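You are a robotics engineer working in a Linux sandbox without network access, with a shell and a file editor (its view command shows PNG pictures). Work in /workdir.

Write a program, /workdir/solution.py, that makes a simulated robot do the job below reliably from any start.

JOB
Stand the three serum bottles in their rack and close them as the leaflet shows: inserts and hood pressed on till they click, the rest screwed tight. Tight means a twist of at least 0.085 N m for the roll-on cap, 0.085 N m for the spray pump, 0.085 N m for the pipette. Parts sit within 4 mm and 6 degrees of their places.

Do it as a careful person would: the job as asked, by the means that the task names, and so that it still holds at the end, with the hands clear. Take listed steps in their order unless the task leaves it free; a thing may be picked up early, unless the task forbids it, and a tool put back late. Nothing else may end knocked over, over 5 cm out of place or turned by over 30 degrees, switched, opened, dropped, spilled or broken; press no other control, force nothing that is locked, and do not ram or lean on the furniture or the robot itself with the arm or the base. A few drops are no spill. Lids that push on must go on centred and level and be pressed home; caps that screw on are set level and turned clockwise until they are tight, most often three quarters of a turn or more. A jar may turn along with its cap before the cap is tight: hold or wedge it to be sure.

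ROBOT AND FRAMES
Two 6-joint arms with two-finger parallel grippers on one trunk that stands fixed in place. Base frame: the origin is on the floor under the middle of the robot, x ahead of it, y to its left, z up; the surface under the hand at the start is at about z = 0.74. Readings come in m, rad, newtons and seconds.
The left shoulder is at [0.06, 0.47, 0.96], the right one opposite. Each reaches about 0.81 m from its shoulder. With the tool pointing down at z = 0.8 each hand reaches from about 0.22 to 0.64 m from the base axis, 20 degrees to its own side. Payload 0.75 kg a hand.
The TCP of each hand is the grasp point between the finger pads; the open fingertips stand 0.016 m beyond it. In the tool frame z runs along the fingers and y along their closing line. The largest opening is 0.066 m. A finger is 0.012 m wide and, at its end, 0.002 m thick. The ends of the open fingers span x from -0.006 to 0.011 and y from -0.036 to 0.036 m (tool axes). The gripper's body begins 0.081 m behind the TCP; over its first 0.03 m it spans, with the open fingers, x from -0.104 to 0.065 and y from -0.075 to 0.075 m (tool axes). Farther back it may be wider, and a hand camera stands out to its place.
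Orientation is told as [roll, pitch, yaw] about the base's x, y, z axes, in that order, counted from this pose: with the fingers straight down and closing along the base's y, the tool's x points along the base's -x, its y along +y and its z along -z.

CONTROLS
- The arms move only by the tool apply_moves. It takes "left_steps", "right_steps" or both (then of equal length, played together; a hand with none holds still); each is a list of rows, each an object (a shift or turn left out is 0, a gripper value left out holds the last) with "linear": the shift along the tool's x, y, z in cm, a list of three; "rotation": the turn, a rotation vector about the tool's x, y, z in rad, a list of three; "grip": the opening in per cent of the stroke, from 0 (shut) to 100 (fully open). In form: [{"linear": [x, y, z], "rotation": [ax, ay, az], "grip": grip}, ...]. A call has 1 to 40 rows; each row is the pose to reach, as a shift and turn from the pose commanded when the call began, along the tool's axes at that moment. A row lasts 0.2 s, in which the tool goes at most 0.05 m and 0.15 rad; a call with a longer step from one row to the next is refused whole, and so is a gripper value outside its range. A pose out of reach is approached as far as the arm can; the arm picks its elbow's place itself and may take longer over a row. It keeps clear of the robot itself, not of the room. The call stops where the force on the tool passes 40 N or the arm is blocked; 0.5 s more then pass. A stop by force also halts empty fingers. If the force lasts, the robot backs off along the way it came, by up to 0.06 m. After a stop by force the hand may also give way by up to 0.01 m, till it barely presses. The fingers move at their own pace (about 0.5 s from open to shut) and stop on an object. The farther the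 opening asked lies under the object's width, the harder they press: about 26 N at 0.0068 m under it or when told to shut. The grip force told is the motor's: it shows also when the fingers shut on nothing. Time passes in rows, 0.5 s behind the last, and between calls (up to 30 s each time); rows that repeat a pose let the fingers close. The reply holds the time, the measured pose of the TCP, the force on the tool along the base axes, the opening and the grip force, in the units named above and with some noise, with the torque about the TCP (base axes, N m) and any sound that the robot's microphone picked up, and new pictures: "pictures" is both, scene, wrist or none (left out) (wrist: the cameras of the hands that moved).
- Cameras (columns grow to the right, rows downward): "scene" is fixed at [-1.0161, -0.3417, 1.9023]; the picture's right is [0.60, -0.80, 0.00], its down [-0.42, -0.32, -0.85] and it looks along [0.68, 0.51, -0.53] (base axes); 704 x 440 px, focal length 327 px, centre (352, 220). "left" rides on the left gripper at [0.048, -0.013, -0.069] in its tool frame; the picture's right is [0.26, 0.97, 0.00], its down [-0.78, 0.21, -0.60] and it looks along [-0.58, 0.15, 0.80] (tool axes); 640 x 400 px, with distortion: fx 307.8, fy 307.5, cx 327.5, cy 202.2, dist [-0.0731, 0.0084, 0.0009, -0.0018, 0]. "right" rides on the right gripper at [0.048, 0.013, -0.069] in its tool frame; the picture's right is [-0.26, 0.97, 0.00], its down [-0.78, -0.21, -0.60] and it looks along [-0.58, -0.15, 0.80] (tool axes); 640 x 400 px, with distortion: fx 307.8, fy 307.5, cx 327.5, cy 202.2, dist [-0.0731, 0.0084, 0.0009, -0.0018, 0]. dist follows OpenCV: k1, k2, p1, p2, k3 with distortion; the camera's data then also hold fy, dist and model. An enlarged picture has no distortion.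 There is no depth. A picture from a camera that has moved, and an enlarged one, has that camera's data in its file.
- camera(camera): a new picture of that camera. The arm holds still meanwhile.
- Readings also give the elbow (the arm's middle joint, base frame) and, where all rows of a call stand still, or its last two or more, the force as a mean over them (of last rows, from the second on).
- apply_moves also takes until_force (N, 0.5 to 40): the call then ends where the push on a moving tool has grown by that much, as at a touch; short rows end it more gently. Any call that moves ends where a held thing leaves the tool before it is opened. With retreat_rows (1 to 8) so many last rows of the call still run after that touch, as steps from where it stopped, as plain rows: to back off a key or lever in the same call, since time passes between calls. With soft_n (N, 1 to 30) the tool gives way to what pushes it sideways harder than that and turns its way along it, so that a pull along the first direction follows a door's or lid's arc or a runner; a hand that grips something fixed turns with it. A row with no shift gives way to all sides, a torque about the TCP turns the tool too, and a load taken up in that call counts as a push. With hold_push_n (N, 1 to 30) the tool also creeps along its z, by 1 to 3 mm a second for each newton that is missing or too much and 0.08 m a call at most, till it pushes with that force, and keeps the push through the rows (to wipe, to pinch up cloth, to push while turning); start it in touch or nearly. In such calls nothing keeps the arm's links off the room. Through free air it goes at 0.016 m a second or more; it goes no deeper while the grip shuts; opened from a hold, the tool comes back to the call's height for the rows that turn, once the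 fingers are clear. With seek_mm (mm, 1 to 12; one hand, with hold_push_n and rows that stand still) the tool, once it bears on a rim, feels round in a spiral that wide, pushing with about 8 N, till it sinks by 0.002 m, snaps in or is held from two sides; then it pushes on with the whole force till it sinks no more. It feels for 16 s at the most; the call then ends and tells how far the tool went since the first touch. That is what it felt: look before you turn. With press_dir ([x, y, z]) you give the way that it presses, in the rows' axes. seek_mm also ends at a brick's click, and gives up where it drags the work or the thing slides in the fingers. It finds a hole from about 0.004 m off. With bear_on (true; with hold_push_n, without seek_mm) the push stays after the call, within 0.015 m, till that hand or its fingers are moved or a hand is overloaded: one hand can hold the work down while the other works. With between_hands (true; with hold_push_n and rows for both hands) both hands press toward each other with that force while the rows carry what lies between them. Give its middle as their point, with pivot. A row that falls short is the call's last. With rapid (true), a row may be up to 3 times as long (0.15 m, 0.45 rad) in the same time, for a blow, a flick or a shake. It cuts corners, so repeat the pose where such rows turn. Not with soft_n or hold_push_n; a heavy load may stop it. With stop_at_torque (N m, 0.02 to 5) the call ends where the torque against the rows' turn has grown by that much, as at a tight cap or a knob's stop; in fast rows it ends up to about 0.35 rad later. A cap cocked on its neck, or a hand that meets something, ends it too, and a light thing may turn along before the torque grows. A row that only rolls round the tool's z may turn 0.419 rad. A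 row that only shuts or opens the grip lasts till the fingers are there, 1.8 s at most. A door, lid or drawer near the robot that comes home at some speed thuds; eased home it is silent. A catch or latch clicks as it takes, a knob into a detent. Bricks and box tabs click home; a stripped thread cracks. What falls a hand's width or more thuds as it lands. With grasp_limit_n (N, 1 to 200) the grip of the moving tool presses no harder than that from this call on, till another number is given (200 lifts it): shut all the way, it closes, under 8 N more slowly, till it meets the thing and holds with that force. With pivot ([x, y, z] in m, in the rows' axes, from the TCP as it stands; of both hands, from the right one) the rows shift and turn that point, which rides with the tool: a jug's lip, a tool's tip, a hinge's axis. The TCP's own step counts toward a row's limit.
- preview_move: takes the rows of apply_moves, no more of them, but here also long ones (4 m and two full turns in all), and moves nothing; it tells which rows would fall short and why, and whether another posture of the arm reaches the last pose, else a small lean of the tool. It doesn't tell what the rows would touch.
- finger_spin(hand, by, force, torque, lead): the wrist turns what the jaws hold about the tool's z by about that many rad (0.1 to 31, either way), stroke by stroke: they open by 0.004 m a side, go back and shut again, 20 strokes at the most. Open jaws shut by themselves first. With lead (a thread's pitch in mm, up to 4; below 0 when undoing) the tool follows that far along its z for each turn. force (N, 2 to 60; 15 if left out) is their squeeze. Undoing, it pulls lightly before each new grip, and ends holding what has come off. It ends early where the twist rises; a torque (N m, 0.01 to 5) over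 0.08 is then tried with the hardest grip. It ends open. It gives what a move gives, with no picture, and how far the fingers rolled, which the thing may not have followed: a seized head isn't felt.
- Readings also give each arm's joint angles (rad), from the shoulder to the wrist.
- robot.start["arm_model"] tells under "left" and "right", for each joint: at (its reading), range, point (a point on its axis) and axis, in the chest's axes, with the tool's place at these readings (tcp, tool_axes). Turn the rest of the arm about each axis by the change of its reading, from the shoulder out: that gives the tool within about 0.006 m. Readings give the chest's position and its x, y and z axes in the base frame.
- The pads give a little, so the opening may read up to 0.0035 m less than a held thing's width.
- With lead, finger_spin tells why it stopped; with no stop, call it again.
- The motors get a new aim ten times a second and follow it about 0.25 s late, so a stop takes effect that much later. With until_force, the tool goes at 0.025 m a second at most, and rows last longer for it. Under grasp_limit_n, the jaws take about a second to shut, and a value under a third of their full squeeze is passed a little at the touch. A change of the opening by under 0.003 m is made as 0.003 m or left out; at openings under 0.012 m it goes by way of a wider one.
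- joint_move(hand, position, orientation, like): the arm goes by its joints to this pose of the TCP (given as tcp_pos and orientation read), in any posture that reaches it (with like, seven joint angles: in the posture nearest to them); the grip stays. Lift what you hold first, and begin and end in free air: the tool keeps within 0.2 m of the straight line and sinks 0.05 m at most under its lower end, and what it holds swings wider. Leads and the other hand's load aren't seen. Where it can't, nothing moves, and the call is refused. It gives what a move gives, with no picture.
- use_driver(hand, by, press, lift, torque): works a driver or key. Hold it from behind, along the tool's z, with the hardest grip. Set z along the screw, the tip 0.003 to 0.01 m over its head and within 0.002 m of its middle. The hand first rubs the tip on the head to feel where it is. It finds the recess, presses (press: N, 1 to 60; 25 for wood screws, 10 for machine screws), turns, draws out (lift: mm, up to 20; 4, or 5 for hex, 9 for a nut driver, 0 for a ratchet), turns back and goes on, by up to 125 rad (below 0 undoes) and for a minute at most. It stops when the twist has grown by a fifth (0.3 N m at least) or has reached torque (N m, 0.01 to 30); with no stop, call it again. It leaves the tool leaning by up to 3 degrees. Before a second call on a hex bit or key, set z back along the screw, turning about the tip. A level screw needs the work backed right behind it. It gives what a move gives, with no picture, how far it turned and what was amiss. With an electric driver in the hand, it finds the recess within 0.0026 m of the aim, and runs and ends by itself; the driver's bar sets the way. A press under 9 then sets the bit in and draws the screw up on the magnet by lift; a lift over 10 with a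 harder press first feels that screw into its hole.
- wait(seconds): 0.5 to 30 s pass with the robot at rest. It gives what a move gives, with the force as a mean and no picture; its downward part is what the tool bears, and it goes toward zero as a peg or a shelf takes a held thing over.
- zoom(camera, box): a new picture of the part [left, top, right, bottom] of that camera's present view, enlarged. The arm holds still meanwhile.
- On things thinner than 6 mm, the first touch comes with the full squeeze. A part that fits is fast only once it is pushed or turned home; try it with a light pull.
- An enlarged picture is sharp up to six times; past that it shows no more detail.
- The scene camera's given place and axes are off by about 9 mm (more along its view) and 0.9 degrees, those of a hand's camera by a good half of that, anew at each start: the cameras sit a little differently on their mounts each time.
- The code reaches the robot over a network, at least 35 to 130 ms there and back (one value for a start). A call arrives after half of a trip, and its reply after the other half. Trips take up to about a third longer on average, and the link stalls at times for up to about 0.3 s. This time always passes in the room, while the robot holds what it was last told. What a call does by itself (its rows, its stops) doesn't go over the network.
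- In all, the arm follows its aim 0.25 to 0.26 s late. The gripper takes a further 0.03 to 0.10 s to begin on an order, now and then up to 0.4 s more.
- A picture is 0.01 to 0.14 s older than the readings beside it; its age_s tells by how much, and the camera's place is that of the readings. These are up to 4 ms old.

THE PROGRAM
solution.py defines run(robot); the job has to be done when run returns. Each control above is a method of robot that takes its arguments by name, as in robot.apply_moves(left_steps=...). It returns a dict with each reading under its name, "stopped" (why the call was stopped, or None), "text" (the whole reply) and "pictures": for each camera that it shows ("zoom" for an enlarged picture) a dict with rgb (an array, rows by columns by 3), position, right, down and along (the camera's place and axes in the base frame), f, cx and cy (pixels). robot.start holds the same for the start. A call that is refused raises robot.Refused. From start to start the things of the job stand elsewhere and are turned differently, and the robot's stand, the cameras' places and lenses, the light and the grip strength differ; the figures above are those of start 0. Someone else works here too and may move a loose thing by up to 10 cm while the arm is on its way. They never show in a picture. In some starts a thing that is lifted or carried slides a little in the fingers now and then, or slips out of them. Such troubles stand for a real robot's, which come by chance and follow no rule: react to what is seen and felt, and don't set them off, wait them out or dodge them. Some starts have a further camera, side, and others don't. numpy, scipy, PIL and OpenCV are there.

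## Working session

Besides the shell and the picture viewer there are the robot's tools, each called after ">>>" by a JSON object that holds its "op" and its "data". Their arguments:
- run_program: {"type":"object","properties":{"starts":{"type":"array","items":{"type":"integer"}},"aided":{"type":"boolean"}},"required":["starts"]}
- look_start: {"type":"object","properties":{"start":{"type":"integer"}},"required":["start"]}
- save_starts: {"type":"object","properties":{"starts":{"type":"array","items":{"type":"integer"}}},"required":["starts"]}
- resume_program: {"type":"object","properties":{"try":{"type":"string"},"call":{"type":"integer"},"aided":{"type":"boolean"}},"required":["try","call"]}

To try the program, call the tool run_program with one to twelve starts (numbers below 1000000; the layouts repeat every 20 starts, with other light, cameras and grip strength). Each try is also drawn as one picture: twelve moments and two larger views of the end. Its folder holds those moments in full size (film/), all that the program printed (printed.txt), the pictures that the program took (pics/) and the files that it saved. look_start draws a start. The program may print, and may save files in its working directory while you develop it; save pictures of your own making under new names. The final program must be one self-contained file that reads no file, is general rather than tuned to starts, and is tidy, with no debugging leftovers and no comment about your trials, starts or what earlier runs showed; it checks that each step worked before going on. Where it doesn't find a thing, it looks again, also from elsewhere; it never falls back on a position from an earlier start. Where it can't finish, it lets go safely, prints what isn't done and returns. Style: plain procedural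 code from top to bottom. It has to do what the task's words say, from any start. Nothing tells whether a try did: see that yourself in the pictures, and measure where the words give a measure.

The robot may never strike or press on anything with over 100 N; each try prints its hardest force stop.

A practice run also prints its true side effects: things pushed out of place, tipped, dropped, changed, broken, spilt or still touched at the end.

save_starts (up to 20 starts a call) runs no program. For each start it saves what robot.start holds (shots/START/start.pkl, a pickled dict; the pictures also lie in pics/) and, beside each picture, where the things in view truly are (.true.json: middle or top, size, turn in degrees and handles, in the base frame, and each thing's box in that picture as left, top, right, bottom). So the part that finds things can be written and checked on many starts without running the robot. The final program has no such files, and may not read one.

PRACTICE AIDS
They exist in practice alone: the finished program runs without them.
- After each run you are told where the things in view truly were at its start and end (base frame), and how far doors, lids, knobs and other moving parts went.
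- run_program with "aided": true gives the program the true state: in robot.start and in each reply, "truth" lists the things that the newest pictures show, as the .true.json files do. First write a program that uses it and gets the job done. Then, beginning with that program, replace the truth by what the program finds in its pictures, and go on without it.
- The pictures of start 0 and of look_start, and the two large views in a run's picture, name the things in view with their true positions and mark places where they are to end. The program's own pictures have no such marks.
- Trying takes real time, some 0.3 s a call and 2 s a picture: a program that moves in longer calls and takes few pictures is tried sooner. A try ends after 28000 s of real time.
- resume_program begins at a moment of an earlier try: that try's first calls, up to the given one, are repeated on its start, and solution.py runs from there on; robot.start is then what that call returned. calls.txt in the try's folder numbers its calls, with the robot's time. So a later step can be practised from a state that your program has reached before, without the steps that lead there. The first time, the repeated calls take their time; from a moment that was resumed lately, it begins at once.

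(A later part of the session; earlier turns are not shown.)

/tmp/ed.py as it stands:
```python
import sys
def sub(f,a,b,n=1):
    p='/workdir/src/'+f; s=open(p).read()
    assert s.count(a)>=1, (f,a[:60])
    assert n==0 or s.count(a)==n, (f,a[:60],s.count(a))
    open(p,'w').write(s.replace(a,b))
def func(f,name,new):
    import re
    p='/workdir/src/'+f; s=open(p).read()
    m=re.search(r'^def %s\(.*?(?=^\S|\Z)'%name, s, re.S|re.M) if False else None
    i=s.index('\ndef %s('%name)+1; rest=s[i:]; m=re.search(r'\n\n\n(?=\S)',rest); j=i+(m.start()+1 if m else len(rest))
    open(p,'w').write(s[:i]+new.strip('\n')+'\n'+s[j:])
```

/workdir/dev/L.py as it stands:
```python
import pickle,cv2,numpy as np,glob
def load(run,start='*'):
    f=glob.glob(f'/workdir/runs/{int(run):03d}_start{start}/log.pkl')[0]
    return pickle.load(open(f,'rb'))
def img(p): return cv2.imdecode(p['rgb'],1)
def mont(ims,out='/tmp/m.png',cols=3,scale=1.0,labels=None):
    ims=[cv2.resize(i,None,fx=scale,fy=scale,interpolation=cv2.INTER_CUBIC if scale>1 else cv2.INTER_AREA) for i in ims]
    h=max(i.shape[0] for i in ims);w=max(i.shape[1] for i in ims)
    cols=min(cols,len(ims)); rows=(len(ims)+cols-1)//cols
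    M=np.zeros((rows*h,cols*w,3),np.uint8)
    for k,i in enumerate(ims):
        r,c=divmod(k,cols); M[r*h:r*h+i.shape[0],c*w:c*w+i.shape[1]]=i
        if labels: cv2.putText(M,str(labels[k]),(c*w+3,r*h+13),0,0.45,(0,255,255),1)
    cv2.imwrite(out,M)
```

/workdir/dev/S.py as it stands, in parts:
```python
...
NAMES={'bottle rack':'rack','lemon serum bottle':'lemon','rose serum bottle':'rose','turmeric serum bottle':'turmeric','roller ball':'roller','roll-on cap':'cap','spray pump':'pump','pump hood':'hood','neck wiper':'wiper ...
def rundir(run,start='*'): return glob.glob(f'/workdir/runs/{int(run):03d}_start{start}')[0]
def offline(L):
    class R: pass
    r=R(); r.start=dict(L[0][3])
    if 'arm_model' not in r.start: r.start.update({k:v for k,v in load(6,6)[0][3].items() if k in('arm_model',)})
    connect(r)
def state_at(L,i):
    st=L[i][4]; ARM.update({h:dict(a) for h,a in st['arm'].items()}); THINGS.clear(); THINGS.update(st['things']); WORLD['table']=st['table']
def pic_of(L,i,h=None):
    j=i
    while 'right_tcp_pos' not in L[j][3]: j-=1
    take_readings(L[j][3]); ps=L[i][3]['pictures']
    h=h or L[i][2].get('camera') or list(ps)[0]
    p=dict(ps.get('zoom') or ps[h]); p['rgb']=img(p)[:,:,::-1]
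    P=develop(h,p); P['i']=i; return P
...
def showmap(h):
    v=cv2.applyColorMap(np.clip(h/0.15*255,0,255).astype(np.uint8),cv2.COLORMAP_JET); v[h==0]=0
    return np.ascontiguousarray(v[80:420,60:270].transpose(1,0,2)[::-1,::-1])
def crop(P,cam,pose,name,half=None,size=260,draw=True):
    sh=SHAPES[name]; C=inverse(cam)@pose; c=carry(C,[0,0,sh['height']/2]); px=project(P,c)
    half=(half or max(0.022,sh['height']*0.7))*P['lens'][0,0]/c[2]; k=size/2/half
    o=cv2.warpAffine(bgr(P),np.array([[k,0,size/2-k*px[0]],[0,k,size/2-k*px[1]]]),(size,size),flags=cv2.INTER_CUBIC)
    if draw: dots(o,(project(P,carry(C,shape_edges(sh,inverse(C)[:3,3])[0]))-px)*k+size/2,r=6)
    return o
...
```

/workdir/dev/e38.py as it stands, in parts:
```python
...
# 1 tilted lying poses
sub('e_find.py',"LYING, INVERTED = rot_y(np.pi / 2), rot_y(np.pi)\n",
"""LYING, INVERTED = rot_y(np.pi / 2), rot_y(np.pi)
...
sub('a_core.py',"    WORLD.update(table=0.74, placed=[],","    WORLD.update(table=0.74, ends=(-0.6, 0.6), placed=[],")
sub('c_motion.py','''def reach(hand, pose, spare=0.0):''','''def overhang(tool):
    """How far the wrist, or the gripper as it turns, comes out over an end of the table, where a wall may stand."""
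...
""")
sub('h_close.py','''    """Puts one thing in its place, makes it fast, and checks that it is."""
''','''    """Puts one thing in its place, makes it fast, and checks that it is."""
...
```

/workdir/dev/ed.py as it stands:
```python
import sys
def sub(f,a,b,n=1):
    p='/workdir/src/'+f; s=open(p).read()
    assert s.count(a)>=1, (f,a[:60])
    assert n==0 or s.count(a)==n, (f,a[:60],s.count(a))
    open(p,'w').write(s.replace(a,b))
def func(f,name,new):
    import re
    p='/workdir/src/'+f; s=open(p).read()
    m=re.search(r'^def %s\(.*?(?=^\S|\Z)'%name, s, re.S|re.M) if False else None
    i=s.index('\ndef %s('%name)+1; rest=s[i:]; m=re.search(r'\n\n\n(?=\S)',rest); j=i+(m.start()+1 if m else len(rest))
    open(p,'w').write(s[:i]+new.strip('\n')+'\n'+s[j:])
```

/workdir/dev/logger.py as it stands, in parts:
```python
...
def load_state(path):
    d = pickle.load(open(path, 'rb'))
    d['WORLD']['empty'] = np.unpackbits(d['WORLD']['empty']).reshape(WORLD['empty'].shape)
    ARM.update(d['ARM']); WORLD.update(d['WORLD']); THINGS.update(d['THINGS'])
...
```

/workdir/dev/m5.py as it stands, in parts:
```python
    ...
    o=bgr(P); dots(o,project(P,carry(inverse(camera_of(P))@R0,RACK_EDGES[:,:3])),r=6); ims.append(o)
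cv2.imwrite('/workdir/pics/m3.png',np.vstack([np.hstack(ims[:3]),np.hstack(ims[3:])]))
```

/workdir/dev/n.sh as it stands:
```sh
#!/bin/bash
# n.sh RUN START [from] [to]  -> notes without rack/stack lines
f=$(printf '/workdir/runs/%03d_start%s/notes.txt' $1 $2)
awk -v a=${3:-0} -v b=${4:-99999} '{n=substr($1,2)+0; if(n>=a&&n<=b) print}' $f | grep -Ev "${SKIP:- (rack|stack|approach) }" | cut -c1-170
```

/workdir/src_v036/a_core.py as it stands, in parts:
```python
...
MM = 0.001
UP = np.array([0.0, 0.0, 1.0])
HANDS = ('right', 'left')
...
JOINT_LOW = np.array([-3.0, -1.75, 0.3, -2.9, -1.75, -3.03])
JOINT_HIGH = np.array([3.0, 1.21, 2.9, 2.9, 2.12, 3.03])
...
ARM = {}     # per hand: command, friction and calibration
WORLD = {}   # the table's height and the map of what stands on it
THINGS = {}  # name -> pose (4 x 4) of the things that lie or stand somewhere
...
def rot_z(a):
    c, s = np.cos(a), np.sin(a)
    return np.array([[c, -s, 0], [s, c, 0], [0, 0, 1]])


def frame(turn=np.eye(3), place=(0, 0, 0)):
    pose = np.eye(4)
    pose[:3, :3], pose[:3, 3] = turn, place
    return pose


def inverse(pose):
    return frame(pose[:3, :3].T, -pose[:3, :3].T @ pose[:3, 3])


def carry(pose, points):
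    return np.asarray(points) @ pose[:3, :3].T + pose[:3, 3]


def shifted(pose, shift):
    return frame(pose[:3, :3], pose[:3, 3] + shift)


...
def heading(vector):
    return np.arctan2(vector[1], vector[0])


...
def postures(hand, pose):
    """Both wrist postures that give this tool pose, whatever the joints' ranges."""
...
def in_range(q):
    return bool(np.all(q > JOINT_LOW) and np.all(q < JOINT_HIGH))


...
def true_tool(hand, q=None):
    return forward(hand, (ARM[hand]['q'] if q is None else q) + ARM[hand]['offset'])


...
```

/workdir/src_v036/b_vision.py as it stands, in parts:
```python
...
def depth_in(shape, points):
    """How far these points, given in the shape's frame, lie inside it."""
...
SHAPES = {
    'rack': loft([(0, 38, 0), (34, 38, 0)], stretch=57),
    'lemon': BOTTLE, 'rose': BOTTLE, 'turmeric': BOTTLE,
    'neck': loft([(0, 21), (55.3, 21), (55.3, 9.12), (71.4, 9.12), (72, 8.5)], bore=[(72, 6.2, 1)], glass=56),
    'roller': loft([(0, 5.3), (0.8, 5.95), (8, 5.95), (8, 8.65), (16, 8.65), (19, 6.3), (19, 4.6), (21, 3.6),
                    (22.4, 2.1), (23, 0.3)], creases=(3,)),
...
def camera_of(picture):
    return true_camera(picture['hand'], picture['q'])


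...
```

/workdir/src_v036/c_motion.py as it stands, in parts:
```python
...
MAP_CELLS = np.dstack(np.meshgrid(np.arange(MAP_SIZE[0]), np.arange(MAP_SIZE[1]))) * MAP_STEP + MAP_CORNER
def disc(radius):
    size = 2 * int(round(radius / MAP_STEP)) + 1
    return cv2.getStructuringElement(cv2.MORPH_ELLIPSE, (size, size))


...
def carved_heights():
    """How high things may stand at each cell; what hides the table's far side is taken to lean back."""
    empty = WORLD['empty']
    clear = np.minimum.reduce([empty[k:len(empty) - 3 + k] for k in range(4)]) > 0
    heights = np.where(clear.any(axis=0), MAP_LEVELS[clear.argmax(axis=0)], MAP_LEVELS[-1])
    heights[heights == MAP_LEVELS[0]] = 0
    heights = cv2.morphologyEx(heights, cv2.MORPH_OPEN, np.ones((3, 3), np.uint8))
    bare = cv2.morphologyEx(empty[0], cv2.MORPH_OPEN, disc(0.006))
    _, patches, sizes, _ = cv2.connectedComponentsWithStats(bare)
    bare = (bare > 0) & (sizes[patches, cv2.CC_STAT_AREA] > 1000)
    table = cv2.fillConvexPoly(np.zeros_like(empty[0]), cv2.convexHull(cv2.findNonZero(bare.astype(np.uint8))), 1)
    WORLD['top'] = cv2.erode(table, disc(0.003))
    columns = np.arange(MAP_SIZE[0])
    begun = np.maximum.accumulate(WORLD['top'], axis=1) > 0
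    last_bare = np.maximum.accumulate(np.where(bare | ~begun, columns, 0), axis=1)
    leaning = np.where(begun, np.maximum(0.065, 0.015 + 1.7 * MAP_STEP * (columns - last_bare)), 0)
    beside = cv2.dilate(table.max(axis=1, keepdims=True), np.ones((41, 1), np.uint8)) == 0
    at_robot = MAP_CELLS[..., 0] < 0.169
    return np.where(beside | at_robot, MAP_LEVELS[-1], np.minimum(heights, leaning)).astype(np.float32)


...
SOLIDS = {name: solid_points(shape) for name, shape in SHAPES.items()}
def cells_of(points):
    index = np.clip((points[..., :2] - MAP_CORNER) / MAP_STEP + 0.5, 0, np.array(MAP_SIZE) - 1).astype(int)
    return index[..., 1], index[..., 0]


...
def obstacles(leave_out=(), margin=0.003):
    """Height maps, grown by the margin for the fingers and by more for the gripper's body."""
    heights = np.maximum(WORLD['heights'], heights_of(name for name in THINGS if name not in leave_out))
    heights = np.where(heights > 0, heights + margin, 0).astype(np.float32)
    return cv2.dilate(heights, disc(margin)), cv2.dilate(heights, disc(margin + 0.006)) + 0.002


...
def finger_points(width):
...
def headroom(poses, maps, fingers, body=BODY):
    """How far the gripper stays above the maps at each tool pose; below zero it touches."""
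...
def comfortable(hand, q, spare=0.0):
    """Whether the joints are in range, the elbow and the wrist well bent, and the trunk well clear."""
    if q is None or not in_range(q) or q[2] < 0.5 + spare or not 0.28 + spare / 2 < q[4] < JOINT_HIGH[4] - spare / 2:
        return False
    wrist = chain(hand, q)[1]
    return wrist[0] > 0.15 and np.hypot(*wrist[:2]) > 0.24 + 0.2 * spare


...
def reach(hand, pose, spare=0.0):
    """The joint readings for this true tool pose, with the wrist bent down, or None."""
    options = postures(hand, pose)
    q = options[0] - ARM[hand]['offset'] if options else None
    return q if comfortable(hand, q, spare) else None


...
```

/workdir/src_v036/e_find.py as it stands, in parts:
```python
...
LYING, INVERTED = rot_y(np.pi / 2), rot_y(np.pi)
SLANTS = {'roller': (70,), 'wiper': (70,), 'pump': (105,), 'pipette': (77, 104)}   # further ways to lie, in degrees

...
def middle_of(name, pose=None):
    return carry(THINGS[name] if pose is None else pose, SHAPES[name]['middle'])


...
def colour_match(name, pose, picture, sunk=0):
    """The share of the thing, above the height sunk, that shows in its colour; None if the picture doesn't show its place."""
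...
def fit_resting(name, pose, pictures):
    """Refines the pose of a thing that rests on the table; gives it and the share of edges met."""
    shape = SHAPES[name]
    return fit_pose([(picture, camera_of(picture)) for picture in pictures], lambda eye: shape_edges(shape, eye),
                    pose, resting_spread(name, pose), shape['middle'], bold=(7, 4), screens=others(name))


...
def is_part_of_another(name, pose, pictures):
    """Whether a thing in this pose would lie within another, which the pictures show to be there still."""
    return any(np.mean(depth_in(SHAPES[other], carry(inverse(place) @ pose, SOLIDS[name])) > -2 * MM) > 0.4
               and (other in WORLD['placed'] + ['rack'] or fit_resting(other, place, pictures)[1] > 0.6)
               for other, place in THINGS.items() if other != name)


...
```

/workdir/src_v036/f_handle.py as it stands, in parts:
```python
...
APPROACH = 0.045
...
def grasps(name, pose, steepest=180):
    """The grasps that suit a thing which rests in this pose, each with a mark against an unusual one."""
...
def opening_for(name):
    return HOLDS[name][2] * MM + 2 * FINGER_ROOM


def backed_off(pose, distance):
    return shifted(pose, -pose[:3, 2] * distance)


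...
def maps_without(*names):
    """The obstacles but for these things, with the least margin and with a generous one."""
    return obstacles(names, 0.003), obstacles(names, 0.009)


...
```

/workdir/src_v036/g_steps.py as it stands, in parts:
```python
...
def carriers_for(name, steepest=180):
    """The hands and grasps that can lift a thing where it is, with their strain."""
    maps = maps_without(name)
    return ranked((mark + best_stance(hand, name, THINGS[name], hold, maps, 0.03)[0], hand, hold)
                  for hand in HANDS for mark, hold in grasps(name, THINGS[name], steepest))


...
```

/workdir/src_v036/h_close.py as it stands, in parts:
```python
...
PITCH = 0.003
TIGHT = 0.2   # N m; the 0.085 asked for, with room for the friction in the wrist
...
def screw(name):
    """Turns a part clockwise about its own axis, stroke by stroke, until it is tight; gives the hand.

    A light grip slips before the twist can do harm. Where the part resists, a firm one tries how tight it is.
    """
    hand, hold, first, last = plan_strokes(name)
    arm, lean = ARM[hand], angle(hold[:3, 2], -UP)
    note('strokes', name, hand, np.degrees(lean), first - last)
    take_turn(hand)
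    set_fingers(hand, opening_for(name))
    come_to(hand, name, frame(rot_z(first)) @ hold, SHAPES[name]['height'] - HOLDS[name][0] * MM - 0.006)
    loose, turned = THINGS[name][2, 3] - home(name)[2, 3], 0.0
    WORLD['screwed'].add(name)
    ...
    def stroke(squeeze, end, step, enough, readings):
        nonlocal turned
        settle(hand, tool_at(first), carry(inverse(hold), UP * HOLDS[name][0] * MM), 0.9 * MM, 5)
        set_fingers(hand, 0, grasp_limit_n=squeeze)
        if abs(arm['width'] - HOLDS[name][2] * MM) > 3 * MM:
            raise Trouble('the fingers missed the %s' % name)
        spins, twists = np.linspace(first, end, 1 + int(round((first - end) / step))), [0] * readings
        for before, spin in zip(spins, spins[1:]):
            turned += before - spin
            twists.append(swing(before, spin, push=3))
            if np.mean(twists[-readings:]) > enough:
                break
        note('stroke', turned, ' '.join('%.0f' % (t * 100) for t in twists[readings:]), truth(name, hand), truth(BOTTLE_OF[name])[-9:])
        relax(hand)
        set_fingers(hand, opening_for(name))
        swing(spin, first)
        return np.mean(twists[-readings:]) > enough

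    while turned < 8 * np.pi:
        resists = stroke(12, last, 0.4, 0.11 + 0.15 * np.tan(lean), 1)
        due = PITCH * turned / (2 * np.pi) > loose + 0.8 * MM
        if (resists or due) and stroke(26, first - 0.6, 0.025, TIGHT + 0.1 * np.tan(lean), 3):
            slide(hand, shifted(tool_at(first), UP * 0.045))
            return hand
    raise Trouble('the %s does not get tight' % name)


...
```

```bash
cd /workdir/dev; cat > m9.py <<'EOF'
import glob,os,re,numpy as np
HOME={'cap':827,'pump':807,'pipette':811}
for d in sorted(glob.glob('/workdir/runs/03[56]_start*')):
    cur=None; rows=[]
    for l in open(d+'/notes.txt'):
        w=l.split()
        if len(w)>2 and w[1]=='strokes': cur=dict(n=w[2],lean=float(w[4]),s=[]); rows.append(cur)
        if len(w)>2 and w[1]=='stroke':
            m=re.match(r'#\d+ stroke (\S+) ([-\d ]+?) ?\w+@\[.*?,(\d+)\] y(-?\d+)',l)
            if m: cur['s'].append((float(m[1]),[int(x) for x in m[2].split()],int(m[3])-HOME[cur['n']],int(m[4])))
    for r in rows:
        s=r['s']; tight=next((k for k in range(len(s)) if abs((s[k][3]-s[-1][3]+180)%360-180)<9 and s[k][2]<1),len(s)-1)
        free=[t for x in s[:tight] for t in x[1]]
        if r['lean']==0 and '036' not in d and '_start7' in d: continue
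        print(os.path.basename(d)[2:].replace('_start',':'),r['n'][:3],'l%d'%r['lean'],'free p50/90/max %d/%d/%d'%(np.median(free),np.percentile(free,90),max(free)),'| tight by',s[tight][0],'n',len(s)-tight,s[tight][1][-5:],*[x[1][-4:] for x in s[tight+1:]][:2])
EOF
python3 m9.py | cut -c1-130
```

```text
5:75 cap l10 free p50/90/max 1/4/5 | tight by 12.8 n 2 [12, 15] [22, 23, 20, 23]
5:78 cap l16 free p50/90/max 5/10/14 | tight by 15.4 n 1 [19, 15, 23, 23, 25]
5:80 cap l16 free p50/90/max 2/8/12 | tight by 15.4 n 1 [14, 16, 18, 23, 28]
5:80 pum l10 free p50/90/max 4/9/10 | tight by 12.7 n 2 [4, 20] [16, 21, 27, 18]
5:80 pip l0 free p50/90/max 5/7/12 | tight by 12.7 n 1 [19, 18, 20, 20, 21]
5:81 cap l10 free p50/90/max 2/5/14 | tight by 13.7 n 3 [12, 13, 18, 20, 20] [5, 11, 9, 10] [7, 23, 24, 24]
5:81 pum l22 free p50/90/max -1/5/8 | tight by 12.0 n 5 [9, 4] [10, 8] [8, 8]
5:81 pip l22 free p50/90/max -1/4/7 | tight by 13.0 n 3 [3, 2] [12, 8] [16, 26, 24, 26]
5:82 cap l0 free p50/90/max 1/6/12 | tight by 13.6 n 1 [23, 16, 18, 21, 22]
5:82 pum l0 free p50/90/max 4/7/12 | tight by 13.0 n 1 [14, 18, 22, 18, 21]
5:82 pip l0 free p50/90/max 2/6/13 | tight by 14.3 n 1 [20, 14, 16, 18, 29]
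5:94 cap l28 free p50/90/max -7/-3/2 | tight by 13.0 n 5 [-1, -7] [5, -2] [9, 11, 17, 16]
5:94 pum l22 free p50/90/max -4/0/2 | tight by 13.0 n 4 [7, 7] [7, 3] [15, 16]
5:94 pip l28 free p50/90/max 2/7/10 | tight by 13.0 n 3 [8, 15] [21] [7, 24, 28, 33]
6:57 cap l0 free p50/90/max 6/8/13 | tight by 13.2 n 1 [18, 20, 17, 21, 28]
6:57 pum l0 free p50/90/max 4/8/13 | tight by 12.6 n 2 [5, 7, 5, 6, 16] [15, 21, 18, 22]
6:57 pip l0 free p50/90/max 3/8/16 | tight by 12.8 n 1 [15, 19, 15, 25, 24]
6:58 cap l16 free p50/90/max 1/5/20 | tight by 15.1 n 7 [17, 18, 20, 16, 14] [4, 7] [20, 21, 21, 15]
6:58 pum l0 free p50/90/max 2/5/15 | tight by 13.9 n 1 [20, 15, 19, 18, 23]
6:58 pip l0 free p50/90/max 3/6/9 | tight by 15.3 n 2 [10, 9, 9, 9, 14] [17, 16, 19, 27]
6:73 cap l0 free p50/90/max 3/8/18 | tight by 13.1 n 1 [18, 15, 21, 21, 22]
6:73 pum l0 free p50/90/max 4/7/13 | tight by 12.7 n 1 [16, 17, 19, 20, 22]
6:73 pip l0 free p50/90/max 4/7/23 | tight by 12.8 n 1 [15, 21, 18, 21, 22]
6:76 cap l0 free p50/90/max 3/5/6 | tight by 13.2 n 1 [3, 0, 7, 9, 8]
6:80 cap l16 free p50/90/max 2/5/7 | tight by 13.0 n 4 [5, 13] [11, 10] [7, 2]
6:80 pum l10 free p50/90/max 3/7/16 | tight by 13.1 n 1 [16, 22, 21, 20, 25]
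6:80 pip l0 free p50/90/max 5/8/11 | tight by 12.6 n 2 [3, 4, 6, 4, 16] [19, 20, 19, 23]
6:81 cap l10 free p50/90/max 1/6/17 | tight by 14.4 n 1 [19, 15, 20, 21, 25]
6:81 pum l22 free p50/90/max -1/2/6 | tight by 13.0 n 4 [5, 0] [3, 4] [15, 10]
6:81 pip l22 free p50/90/max -5/0/1 | tight by 13.0 n 4 [3, 5] [11, 0] [-1, 1]
6:83 cap l0 free p50/90/max 4/8/15 | tight by 12.9 n 1 [15, 17, 15, 25, 24]
6:83 pum l0 free p50/90/max 4/8/13 | tight by 14.0 n 1 [15, 15, 22, 22, 20]
6:83 pip l0 free p50/90/max 3/5/6 | tight by 12.8 n 2 [4, -1, 0, 7, 18] [15, 17, 25, 26]
6:85 cap l16 free p50/90/max 2/8/12 | tight by 15.0 n 2 [11, 8, 9, 10] [17, 28, 21, 24]
6:85 pum l0 free p50/90/max 0/3/5 | tight by 12.8 n 2 [3, 3, 2, 7, 12] [15, 21, 21, 21]
6:85 pip l0 free p50/90/max 5/8/13 | tight by 12.8 n 1 [23, 17, 17, 24, 21]
6:86 cap l0 free p50/90/max 0/6/14 | tight by 13.3 n 1 [19, 19, 18, 22, 22]
6:86 pum l0 free p50/90/max 1/4/10 | tight by 13.6 n 2 [13] [8, 23, 22, 27]
6:86 pip l16 free p50/90/max 0/4/11 | tight by 14.0 n 5 [8, 12] [6, 4] [11, 17, 18, 17]
6:87 cap l10 free p50/90/max 5/8/17 | tight by 14.1 n 3 [20, 11, 12, 13, 15] [2, 5, 10, 10] [18, 24, 22, 23]
6:87 pum l0 free p50/90/max 5/8/15 | tight by 13.8 n 1 [18, 20, 19, 18, 23]
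6:87 pip l0 free p50/90/max 6/9/10 | tight by 12.8 n 2 [9, 8, 7, 5, 14] [17, 19, 22, 20]
```

```bash
cd /workdir/dev; SKIP=' (rack|stack) ' ./n.sh 36 79 425 600; SKIP=' (rack|stack) ' ./n.sh 36 79 812 1400 | grep -v "STEP"; SKIP=' (rack|stack) ' ./n.sh 36 84 335 360
```

```text
#426 approach roller 0.88 [422.9,33.8,749.7]
#434 held roller 15.6 0.99 [-0.9,0.3,0.2,11.1]
#437 held roller 15.6 0.98 [0.1,-0.1,-0.2,-2.9]
#457 inspect roller 0.51 1.00 [380.6,28.7,750.7]
#457 direct roller 2.50 right 65.0
#460 approach roller 0.48 [379.9,29.9,750.6]
#462 approach roller 0.54 [378.1,30.2,750.9]
#470 held roller 15.6 0.78 [0.1,0.7,-4.4,28.7]
#473 held roller 15.6 0.79 [-24.3,-0.3,11.4,-93.4]
#473 TROUBLE the roller has slid too far in the fingers 
#478 held roller 15.6 0.42 False
#484 STEP roller
#494 inspect roller 0.33 0.92 [488.5,-0.7,747.8]
#597 TROUBLE the roller was not found 
#600 STEP roller
#812 TROUBLE the roller was not found 
#838 inspect roller 0.47 0.97 [504.7,6.1,744.9]
#889 inspect roller 0.63 0.98 [328.9,-276.1,749.1]
#899 inspect pump 0.86 0.86 [307.8,-206.7,753.9]
#899 direct roller inf None False
#899 relay roller inf None None
#899 relay pump 2.70 right [417.2,-480.1,754.3]
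#902 approach pump 0.72 [308.0,-206.9,753.4]
#904 approach pump 0.79 [307.8,-207.2,753.1]
#911 held pump 24.0 0.88 [0.4,-0.1,-0.5,2.0]
#914 held pump 24.0 0.88 [-1.0,-0.2,0.9,-24.3]
#930 inspect roller 0.00 0 [328.9,-276.1,749.1]
#950 inspect roller 0.74 0.95 [461.2,-491.4,749.5]
#959 inspect pump 0.86 0.89 [417.0,-480.5,755.0]
#969 inspect pipette 0.97 0.91 [344.0,-462.2,754.6]
#969 direct roller inf None False
#969 relay roller inf None None
#969 relay pump 2.91 right [305.0,-219.4,754.3]
#972 approach pump 0.75 [417.3,-480.4,754.6]
#974 approach pump 0.86 [417.6,-480.4,754.6]
#980 held pump 24.0 0.88 [-0.9,-0.3,0.3,-24.0]
#983 held pump 24.0 0.89 [1.1,0.2,-1.1,25.0]
#1000 inspect roller 0.00 0 [461.2,-491.8,749.6]
#1096 TROUBLE the roller was not found 
#1196 TROUBLE the roller was not found 
#1296 TROUBLE the roller was not found 
#1344 inspect roller 0.51 0.98 [502.8,11.6,751.1]
#1344 direct roller 2.22 right 60.0
#1347 approach roller 0.55 [501.5,14.4,750.7]
#1349 approach roller 0.59 [498.8,15.6,751.8]
#1355 held roller 16.8 0.65 [-1.3,0.8,-2.9,-60.3]
#1359 held roller 15.6 0.77 [0.4,-1.0,5.3,-597.7]
#1359 TROUBLE the roller has slid too far in the fingers 
#1364 held roller 15.6 0.98 [-1.9,-0.2,2.2,-10.4]
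#347 inspect roller 0.92 1.00 [264.6,14.3,749.0]
#347 direct roller inf None False
#347 relay roller inf None None
#347 TROUBLE the roller can neither be taken nor pushed clear 
#349 STEP roller
#358 inspect roller 0.96 1.00 [264.6,14.1,749.0]
#358 direct roller inf None False
#358 relay roller inf None None
#358 TROUBLE the roller can neither be taken nor pushed clear 
```

```bash
cd /workdir/dev; cat > m10.py <<'EOF'
from S import *
import sys
run,st,name=int(sys.argv[1]),int(sys.argv[2]),sys.argv[3]; a,b=map(int,sys.argv[4:6])
L=load(run,st); last=None
for i,l in enumerate(L[:b]):
    for t in l[3].get('truth') or []:
        if NAMES.get(t['name'])==name and i>=a:
            k=(tuple(np.round(np.array(t['centre'])*1000).astype(int).tolist()),int(t['yaw']),t['tilt'])
            if last is None or np.abs(np.subtract(k[0],last[0])).max()>2 or abs(k[2]-last[2])>2: print(i,(l[1] or '')[-24:],k); last=k
EOF
python3 m10.py 36 79 roller 400 1400 | awk 'NR<=60'; cat > m11.py <<'EOF'
from S import *
import sys
run,st,name=int(sys.argv[1]),int(sys.argv[2]),sys.argv[3]
L=load(run,st); offline(L); ims=[]
for i in map(int,sys.argv[4:]):
    state_at(L,i+1); P=pic_of(L,i); h=P['hand']
    pose=true_tool(h)@ARM[h]['grip'] if ARM[h]['held']==name else THINGS.get(name,L[i][4]['things'].get(name))
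    ims.append(np.vstack([crop(P,camera_of(P),pose,name,half=max(.028,SHAPES[name]['height']*.6),draw=d,size=230) for d in (False,True)]))
    cv2.putText(ims[-1],str(i),(3,16),0,0.6,(0,0,255),2)
cv2.imwrite('/workdir/pics/m3.png',np.hstack(ims))
EOF
python3 m11.py 36 79 roller 451 454 457 462 470 473 491 494
```

```text
400 et_on/lower/slide/follow ((429, 24, 749), 134, 90)
432 /relay/pick/slide/follow ((429, 24, 773), -79, 90)
435 y/lay_down/travel/follow ((372, 22, 778), 79, 90)
438 ay/lay_down/slide/follow ((375, 23, 760), 175, 90)
440 _down/lower/slide/follow ((374, 23, 756), 138, 90)
441 _down/lower/slide/follow ((374, 23, 752), 145, 90)
442 _down/lower/slide/follow ((374, 23, 749), -99, 90)
445 _down/let_go/set_fingers ((374, 15, 750), -100, 129)
468 /fetch/pick/slide/follow ((375, 15, 778), -98, 129)
471 tep/set_on/travel/follow ((472, -162, 846), 139, 41)
475 free_hands/slide/follow ((472, -162, 874), 140, 41)
476 s/lay_down/travel/follow ((493, -4, 775), -128, 124)
479 ds/lay_down/slide/follow ((492, 1, 754), -127, 124)
480 _down/lower/slide/follow ((493, 0, 750), -127, 124)
483 _down/let_go/set_fingers ((490, 2, 750), -151, 129)
1353 /fetch/pick/slide/follow ((490, 3, 777), -152, 128)
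1356 tep/set_on/travel/follow ((475, -160, 855), 174, 36)
1357 tep/set_on/travel/follow ((473, -162, 849), 174, 36)
1361 /free_hands/slide/follow ((474, -161, 858), 174, 36)
1362 s/lay_down/travel/follow ((474, -514, 779), -115, 91)
1365 ds/lay_down/slide/follow ((475, -514, 757), -115, 91)
1366 _down/lower/slide/follow ((473, -512, 753), -115, 91)
1367 _down/lower/slide/follow ((475, -513, 749), -116, 91)Traceback (most recent call last):
  File "/workdir/dev/m11.py", line 6, in <module>
    state_at(L,i+1); P=pic_of(L,i); h=P['hand']
                       ~~~~~~^^^^^
  File "/workdir/dev/S.py", line 19, in pic_of
    h=h or L[i][2].get('camera') or list(ps)[0]
                                    ~~~~~~~~^^^
IndexError: list index out of range
```

View /workdir/pics/m3.png

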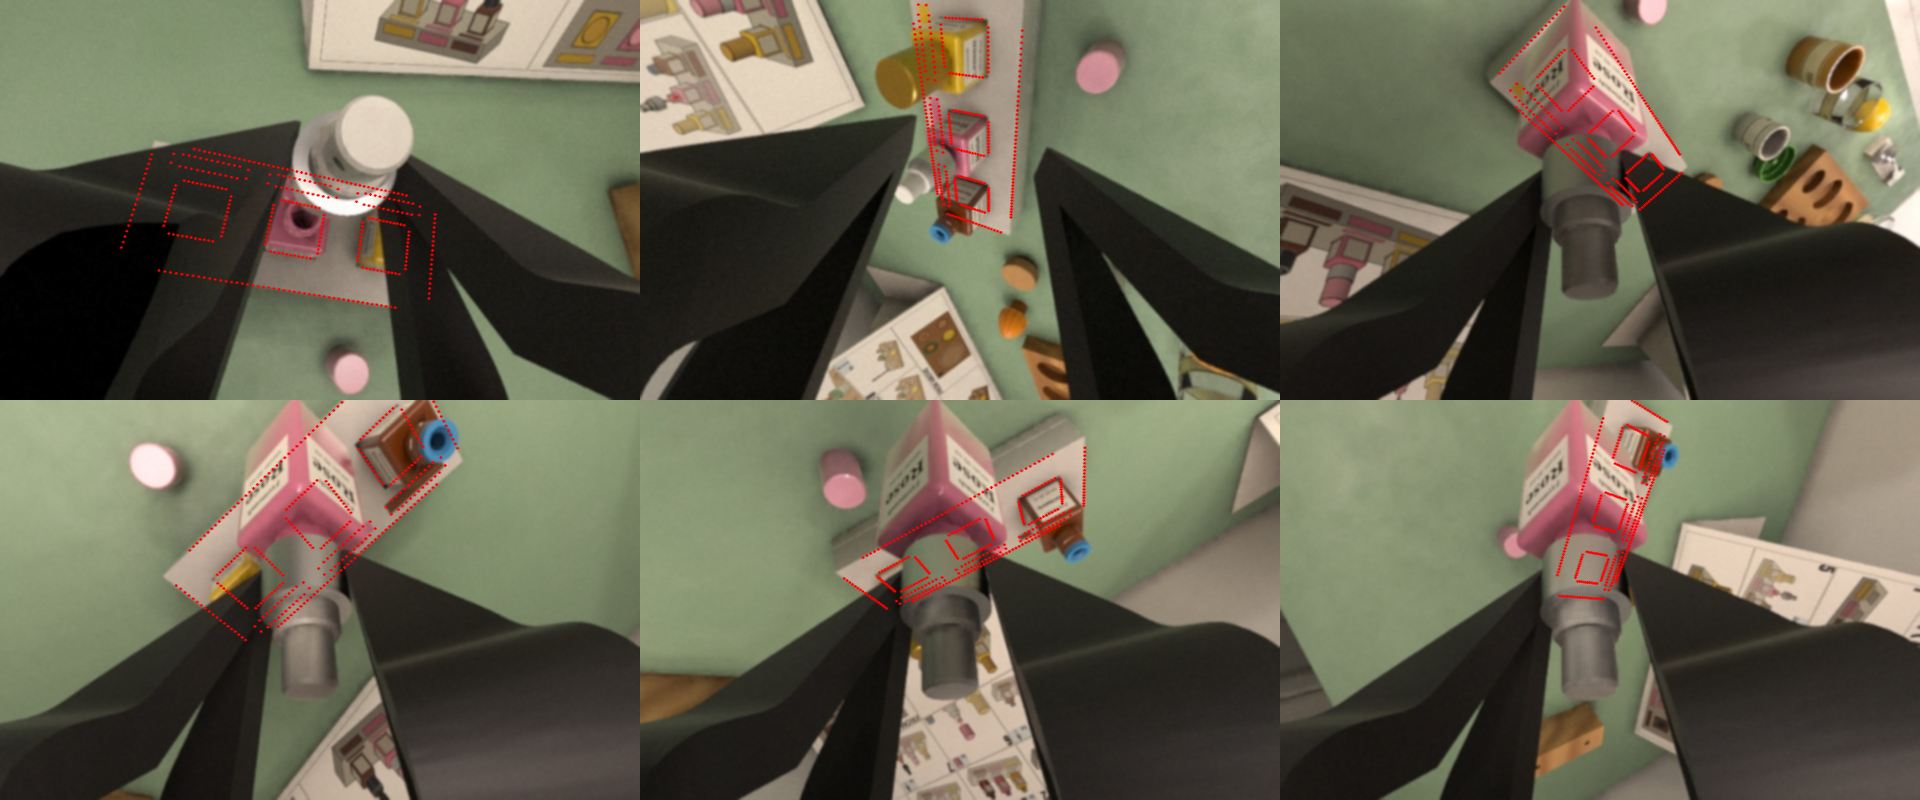

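```bash
cd /workdir/dev; cat > m12.py <<'EOF'
from S import *
L=load(36,84); offline(L); load_state(sorted(glob.glob(rundir(36,84)+'/st_roller_349*'))[0])
p=THINGS['roller']; print(p[:3,3],p[:3,2],{k:middle_of(k)[:2] for k in THINGS}, WORLD['ends'])
v=showmap(obstacles((),0)[0]); r,c=cells_of(middle_of('roller'))
h=obstacles(('roller',),0)[0]
print((h[r-24:r+25:3,c-36:c+25:3]*1000).astype(int).T[::-1,::-1])
import collections
C=collections.Counter()
maps=maps_without('roller'); name='roller'
for hand in HANDS:
  for mark,hold in grasps(name,p):
    pose=p@frame(rot_z(heading(-p[2])))
    for spin in np.add.outer((0,np.pi),(0,.15,-.15,.3,-.3)).ravel():
        t=pose@frame(rot_z(spin))@hold
        if t[2,2]>-0.35: continue
        o=postures(hand,t)
        if not o: C['far']+=1; continue
        q=o[0]-ARM[hand]['offset']
        if not in_range(q): C['range',int(np.argmax((q<JOINT_LOW)|(q>JOINT_HIGH)))]+=1; continue
        if not comfortable(hand,q,0.06): C['uncomf']+=1; continue
        ways=[t,backed_off(t,.02),backed_off(t,APPROACH),shifted(t,UP*.03)]
        if any(reach(hand,w,0.03) is None for w in ways[2:]): C['back']+=1; continue
        f=finger_points(opening_for(name))
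        C['fing %d body %d'%(headroom(ways,maps[0],f,f[:1]+[0,0,-.3]).min()>0,headroom(ways,maps[0],f[:1]+[0,0,-.3]).min()>0)]+=1
print(C)
# false roller
L=load(36,79); offline(L); load_state(sorted(glob.glob(rundir(36,79)+'/st_roller_8*'))[0])
for i,a,b in ((881,840,880),(942,931,941)):
    state_at(L,i); pose=THINGS.pop('roller'); pics=[pic_of(L,j) for j in range(a,b) if L[j][0]=='apply_moves' and L[j][3]['pictures']]
    merits=[(colour_match('roller',pose,P) or 0)/np.linalg.norm(camera_of(P)[:3,3]-pose[:3,3]) for P in pics]; ch=[pics[k] for k in np.argsort(merits)[::-1][:5] if merits[k]>0]
    print(i,pose[:3,3],np.mean(depth_in(SHAPES['pump'],carry(inverse(THINGS['pump'])@pose,SOLIDS['roller']))>-2*MM),fit_resting('pump',THINGS['pump'],ch)[1],fit_resting('roller',pose,ch)[1],THINGS['pump'][:3,3])
EOF
python3 m12.py
```

```text
[0.26 0.01 0.75] [ 0.21 -0.98 -0.  ] {'rack': array([ 0.43, -0.2 ]), 'roller': array([0.27, 0.  ]), 'wiper': array([ 0.31, -0.18]), 'cap': array([ 0.48, -0.06]), 'pump': array([ 0.57, -0.27]), 'hood': array([ 0.57, -0.  ]), 'pipette': array([ 0.52, -0.42]), 'rose': array([ 0.43, -0.2 ]), 'lemon': array([ 0.44, -0.26]), 'turmeric': array([ 0.42, -0.14])} [-0.63  0.81]
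[[  0   0   0   0   0   0   0   0   0   0   0   0   0   0   0   0   0]
 [  0   0   0   0   0   0   0   0   0   0   0   0   0   0   0   0   0]
 [  0   0   0   0   0   0   0   0   0   0   0   0   0   0   0   0   0]
 [  0   0   0   0   0   0   0   0   0   0   0   0   0   0   0   0   0]
 [  0   0   0   0   0   0   0   0   0   0   0   0   0   0   0   0   0]
 [  0   0   0   0   0   0   0   0   0   0   0   0   0   0   0   0   0]
 [  0   0   0   0   0   0   0   0   0   0   0   0   0   0   0   0   0]
 [  0   0   0   0   0   0   0   0   0   0   0   0   0   0   0   0   0]
 [  0   0   0   0   0   0   0   0   0   0   0   0   0   0   0   0   0]
 [  0   0   0   0   0   0   0   0   0   0   0   0   0   0   0   0   0]
 [ 20  20  20   0   0   0  36  36  36  28  28  36  36  20   0  20  28]
 [  0   0   0   0   0   0   0   0   0   0   0   0   0   0   0   0   0]
 [  0   0   0   0   0   0   0   0   0   0   0   0   0   0   0   0   0]
 [  0   0   0   0   0   0   0   0   0   0   0   0   0   0   0   0   0]
 [  0   0   0   0   0   0   0   0   0   0   0   0   0   0   0   0   0]
 [  0   0   0   0   0   0   0   0   0   0   0   0   0   0   0   0   0]
 [  0   0   0   0   0   0   0   0   0   0   0   0   0   0   0   0   0]
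 [  0   0   0   0   0   0   0   0   0   0   0   0   0   0   0   0   0]
 [  0   0   0   0   0   0   0   0   0   0   0   0   0   0   0   0   0]
 [292 292 292 292 292 292 292 292 292 292 292 292 292 292 292 292 292]
 [292 292 292 292 292 292 292 292 292 292 292 292 292 292 292 292 292]]
Counter({'fing 0 body 1': 172, 'uncomf': 105, 'far': 74, ('range', 1): 21, ('range', 5): 21, 'back': 15, 'fing 0 body 0': 7, ('range', 3): 5})
881 [ 0.34 -0.27  0.75] 0.5242718446601942 0.5919220055710307 0.6666666666666666 [ 0.31 -0.21  0.75]
942 [ 0.5  -0.51  0.75] 0.3592233009708738 0.6846652267818575 0.6333333333333333 [ 0.42 -0.48  0.75]
```

```bash
cd /workdir/dev; cat > e39.py <<'EOF'
from ed import *
sub('e_find.py',"SLANTS = {'roller': (70,),","SLANTS = {'roller': (70, 129),")
sub('e_find.py',"> -2 * MM) > 0.4\n","> -2 * MM) > 0.22\n")
sub('e_find.py',"fit_resting(other, place, pictures)[1] > 0.6)","fit_resting(other, place, pictures)[1] > 0.47)")
sub('c_motion.py',"begun = np.maximum.accumulate(WORLD['top'], axis=1) > 0","begun = np.roll(np.maximum.accumulate(WORLD['top'], axis=1), 5, axis=1) * (columns >= 5) > 0")
sub('h_close.py',"""    A light grip slips before the twist can do harm. Where the part resists, a firm one tries how tight it is.
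""","""    A light grip slips before the twist can do harm. Where the part resists, and once it is nearly down,
    a firm one goes on in small steps and tries how tight it is.
""")
sub('h_close.py',"""        spins, twists = np.linspace(first, end, 1 + int(round((first - end) / step))), [0] * readings
""","""        spins, twists = np.linspace(first, end, 2 + int((first - end) / step - 0.5)), [0] * readings
        width = arm['width']
""")
sub('h_close.py',"""            if np.mean(twists[-readings:]) > enough:
                break
""","""            if np.mean(twists[-readings:]) > enough or arm['width'] < width - 1.5 * MM:
                break
""")
sub('h_close.py',"""        resists = stroke(12, last, 0.4, 0.11 + 0.15 * np.tan(lean), 1)
        due = PITCH * turned / (2 * np.pi) > loose + 0.8 * MM
        if (resists or due) and stroke(26, first - 0.6, 0.025, TIGHT + 0.1 * np.tan(lean), 3):
""","""        free = 2 * np.pi * loose / PITCH - 0.3 - turned
        due = free < 0.2 or stroke(12, max(last, first - free), 0.4, 0.11 + 0.15 * np.tan(lean), 1)
        if due and stroke(26, first - 0.8, 0.025, TIGHT + 0.1 * np.tan(lean), 3):
""")
EOF
python3 e39.py; cat > m13.py <<'EOF'
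from S import *
import collections
# front-edge ridge after the change, on all recent maps; and takeability of a roller along the front edge
L=load(36,84); offline(L)
for d in sorted(glob.glob('/workdir/runs/03[56]_start*')):
    f=sorted(glob.glob(d+'/st_rose*'),key=lambda f:int(f.split('_')[-1][:-4]))[0]; load_state(f)
    old=WORLD['heights'].copy(); WORLD['heights']=carved_heights()
    top=WORLD['top']; x0=top.argmax(axis=1); rows=np.flatnonzero(top.any(axis=1)); rows=rows[(MAP_CELLS[rows,0,1]>-0.56)&(MAP_CELLS[rows,0,1]<0.1)]
    g=lambda H:[int(sum(H[r,x0[r]+k]>0 for r in rows)) for k in range(0,12,1)]
    print(d[-11:],'x0 %.3f'%np.median(MAP_CELLS[rows,x0[rows],0]),g(old),g(WORLD['heights'])[5:])
EOF
python3 m13.py
```

```text
035_start75 x0 0.258 [83, 0, 0, 0, 0, 0, 0, 0, 0, 0, 0, 0] [0, 0, 0, 0, 0, 0, 0]
035_start76 x0 0.249 [0, 0, 0, 0, 0, 0, 0, 0, 0, 0, 0, 0] [0, 0, 0, 0, 0, 0, 0]
035_start77 x0 0.252 [0, 0, 0, 0, 0, 0, 0, 0, 0, 0, 0, 0] [0, 0, 0, 0, 0, 0, 0]
035_start78 x0 0.114 [220, 220, 220, 218, 214, 210, 207, 203, 199, 196, 192, 188] [210, 207, 203, 199, 196, 192, 188]
035_start79 x0 0.258 [0, 0, 0, 0, 0, 0, 0, 0, 0, 0, 0, 0] [0, 0, 0, 0, 0, 0, 0]
035_start80 x0 0.348 [124, 8, 0, 0, 0, 0, 0, 0, 0, 0, 0, 0] [0, 0, 0, 0, 0, 0, 0]
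035_start81 x0 0.252 [9, 0, 0, 0, 0, 0, 0, 0, 0, 0, 0, 0] [0, 0, 0, 0, 0, 0, 0]
035_start82 x0 0.249 [28, 0, 0, 0, 0, 0, 0, 0, 0, 0, 0, 0] [0, 0, 0, 0, 0, 0, 0]
035_start87 x0 0.357 [4, 0, 0, 0, 0, 0, 0, 0, 0, 0, 0, 0] [0, 0, 0, 0, 0, 0, 0]
035_start94 x0 0.357 [115, 0, 0, 0, 0, 0, 0, 0, 0, 0, 0, 0] [0, 0, 0, 0, 0, 0, 0]
036_start57 x0 0.252 [0, 0, 0, 0, 0, 0, 0, 0, 0, 0, 0, 0] [0, 0, 0, 0, 0, 0, 0]
036_start58 x0 0.123 [220, 220, 220, 218, 212, 208, 204, 200, 196, 192, 188, 184] [208, 204, 200, 196, 192, 188, 184]
036_start73 x0 0.252 [0, 0, 0, 0, 0, 0, 0, 0, 0, 0, 0, 0] [0, 0, 0, 0, 0, 0, 0]
036_start76 x0 0.249 [0, 0, 0, 0, 0, 0, 0, 0, 0, 0, 0, 0] [0, 0, 0, 0, 0, 0, 0]
036_start79 x0 0.258 [6, 0, 0, 0, 0, 0, 0, 0, 0, 0, 0, 0] [0, 0, 0, 0, 0, 0, 0]
036_start80 x0 0.348 [165, 34, 0, 0, 0, 0, 0, 0, 0, 0, 0, 0] [0, 0, 0, 0, 0, 0, 0]
036_start81 x0 0.252 [59, 0, 0, 0, 0, 0, 0, 0, 0, 0, 0, 0] [0, 0, 0, 0, 0, 0, 0]
036_start83 x0 0.258 [24, 0, 0, 0, 0, 0, 0, 0, 0, 0, 0, 0] [0, 0, 0, 0, 0, 0, 0]
036_start84 x0 0.249 [88, 0, 0, 0, 0, 0, 0, 0, 0, 0, 0, 0] [0, 0, 0, 0, 0, 0, 0]
036_start85 x0 0.255 [0, 0, 0, 0, 0, 0, 0, 0, 0, 0, 0, 0] [0, 0, 0, 0, 0, 0, 0]
036_start86 x0 0.252 [28, 0, 0, 0, 0, 0, 0, 0, 0, 0, 0, 0] [0, 0, 0, 0, 0, 0, 0]
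036_start87 x0 0.357 [4, 0, 0, 0, 0, 0, 0, 0, 0, 0, 0, 0] [0, 0, 0, 0, 0, 0, 0]
```

```bash
cd /workdir/dev; cat > e40.py <<'EOF'
from ed import *
sub('c_motion.py',"begun = np.roll(np.maximum.accumulate(WORLD['top'], axis=1), 5, axis=1) * (columns >= 5) > 0","begun = np.maximum.accumulate(cv2.erode(table, disc(0.015)), axis=1) > 0")
EOF
python3 e40.py; cat > m14.py <<'EOF'
from S import *
L=load(36,84); offline(L); ims=[]
for st in (58,84,80,87):
    f=sorted(glob.glob(rundir(36,st)+'/st_rose*'),key=lambda f:int(f.split('_')[-1][:-4]))[0]; load_state(f)
    WORLD['heights']=carved_heights(); h=obstacles((),0)[0]
    v=cv2.applyColorMap(np.clip(h/0.15*255,0,255).astype(np.uint8),cv2.COLORMAP_JET); v[h==0]=0; v[(h==0)&(WORLD['top']>0)]=(0,70,0)
    ims.append(cv2.resize(np.ascontiguousarray(v[50:600,20:300].transpose(1,0,2)[::-1,::-1]),None,fx=1.5,fy=1.5,interpolation=0))
cv2.imwrite('/workdir/pics/m3.png',np.vstack([np.hstack(ims[:2]),np.hstack(ims[2:])]))
load_state(rundir(36,84)+'/st_roller_349.pkl'); WORLD['heights']=carved_heights(); print(len(carriers_for('roller')),carriers_for('roller')[0][:2])
EOF
python3 m14.py
```

```text
55 (np.float64(0.035652508210179304), 'left')
```

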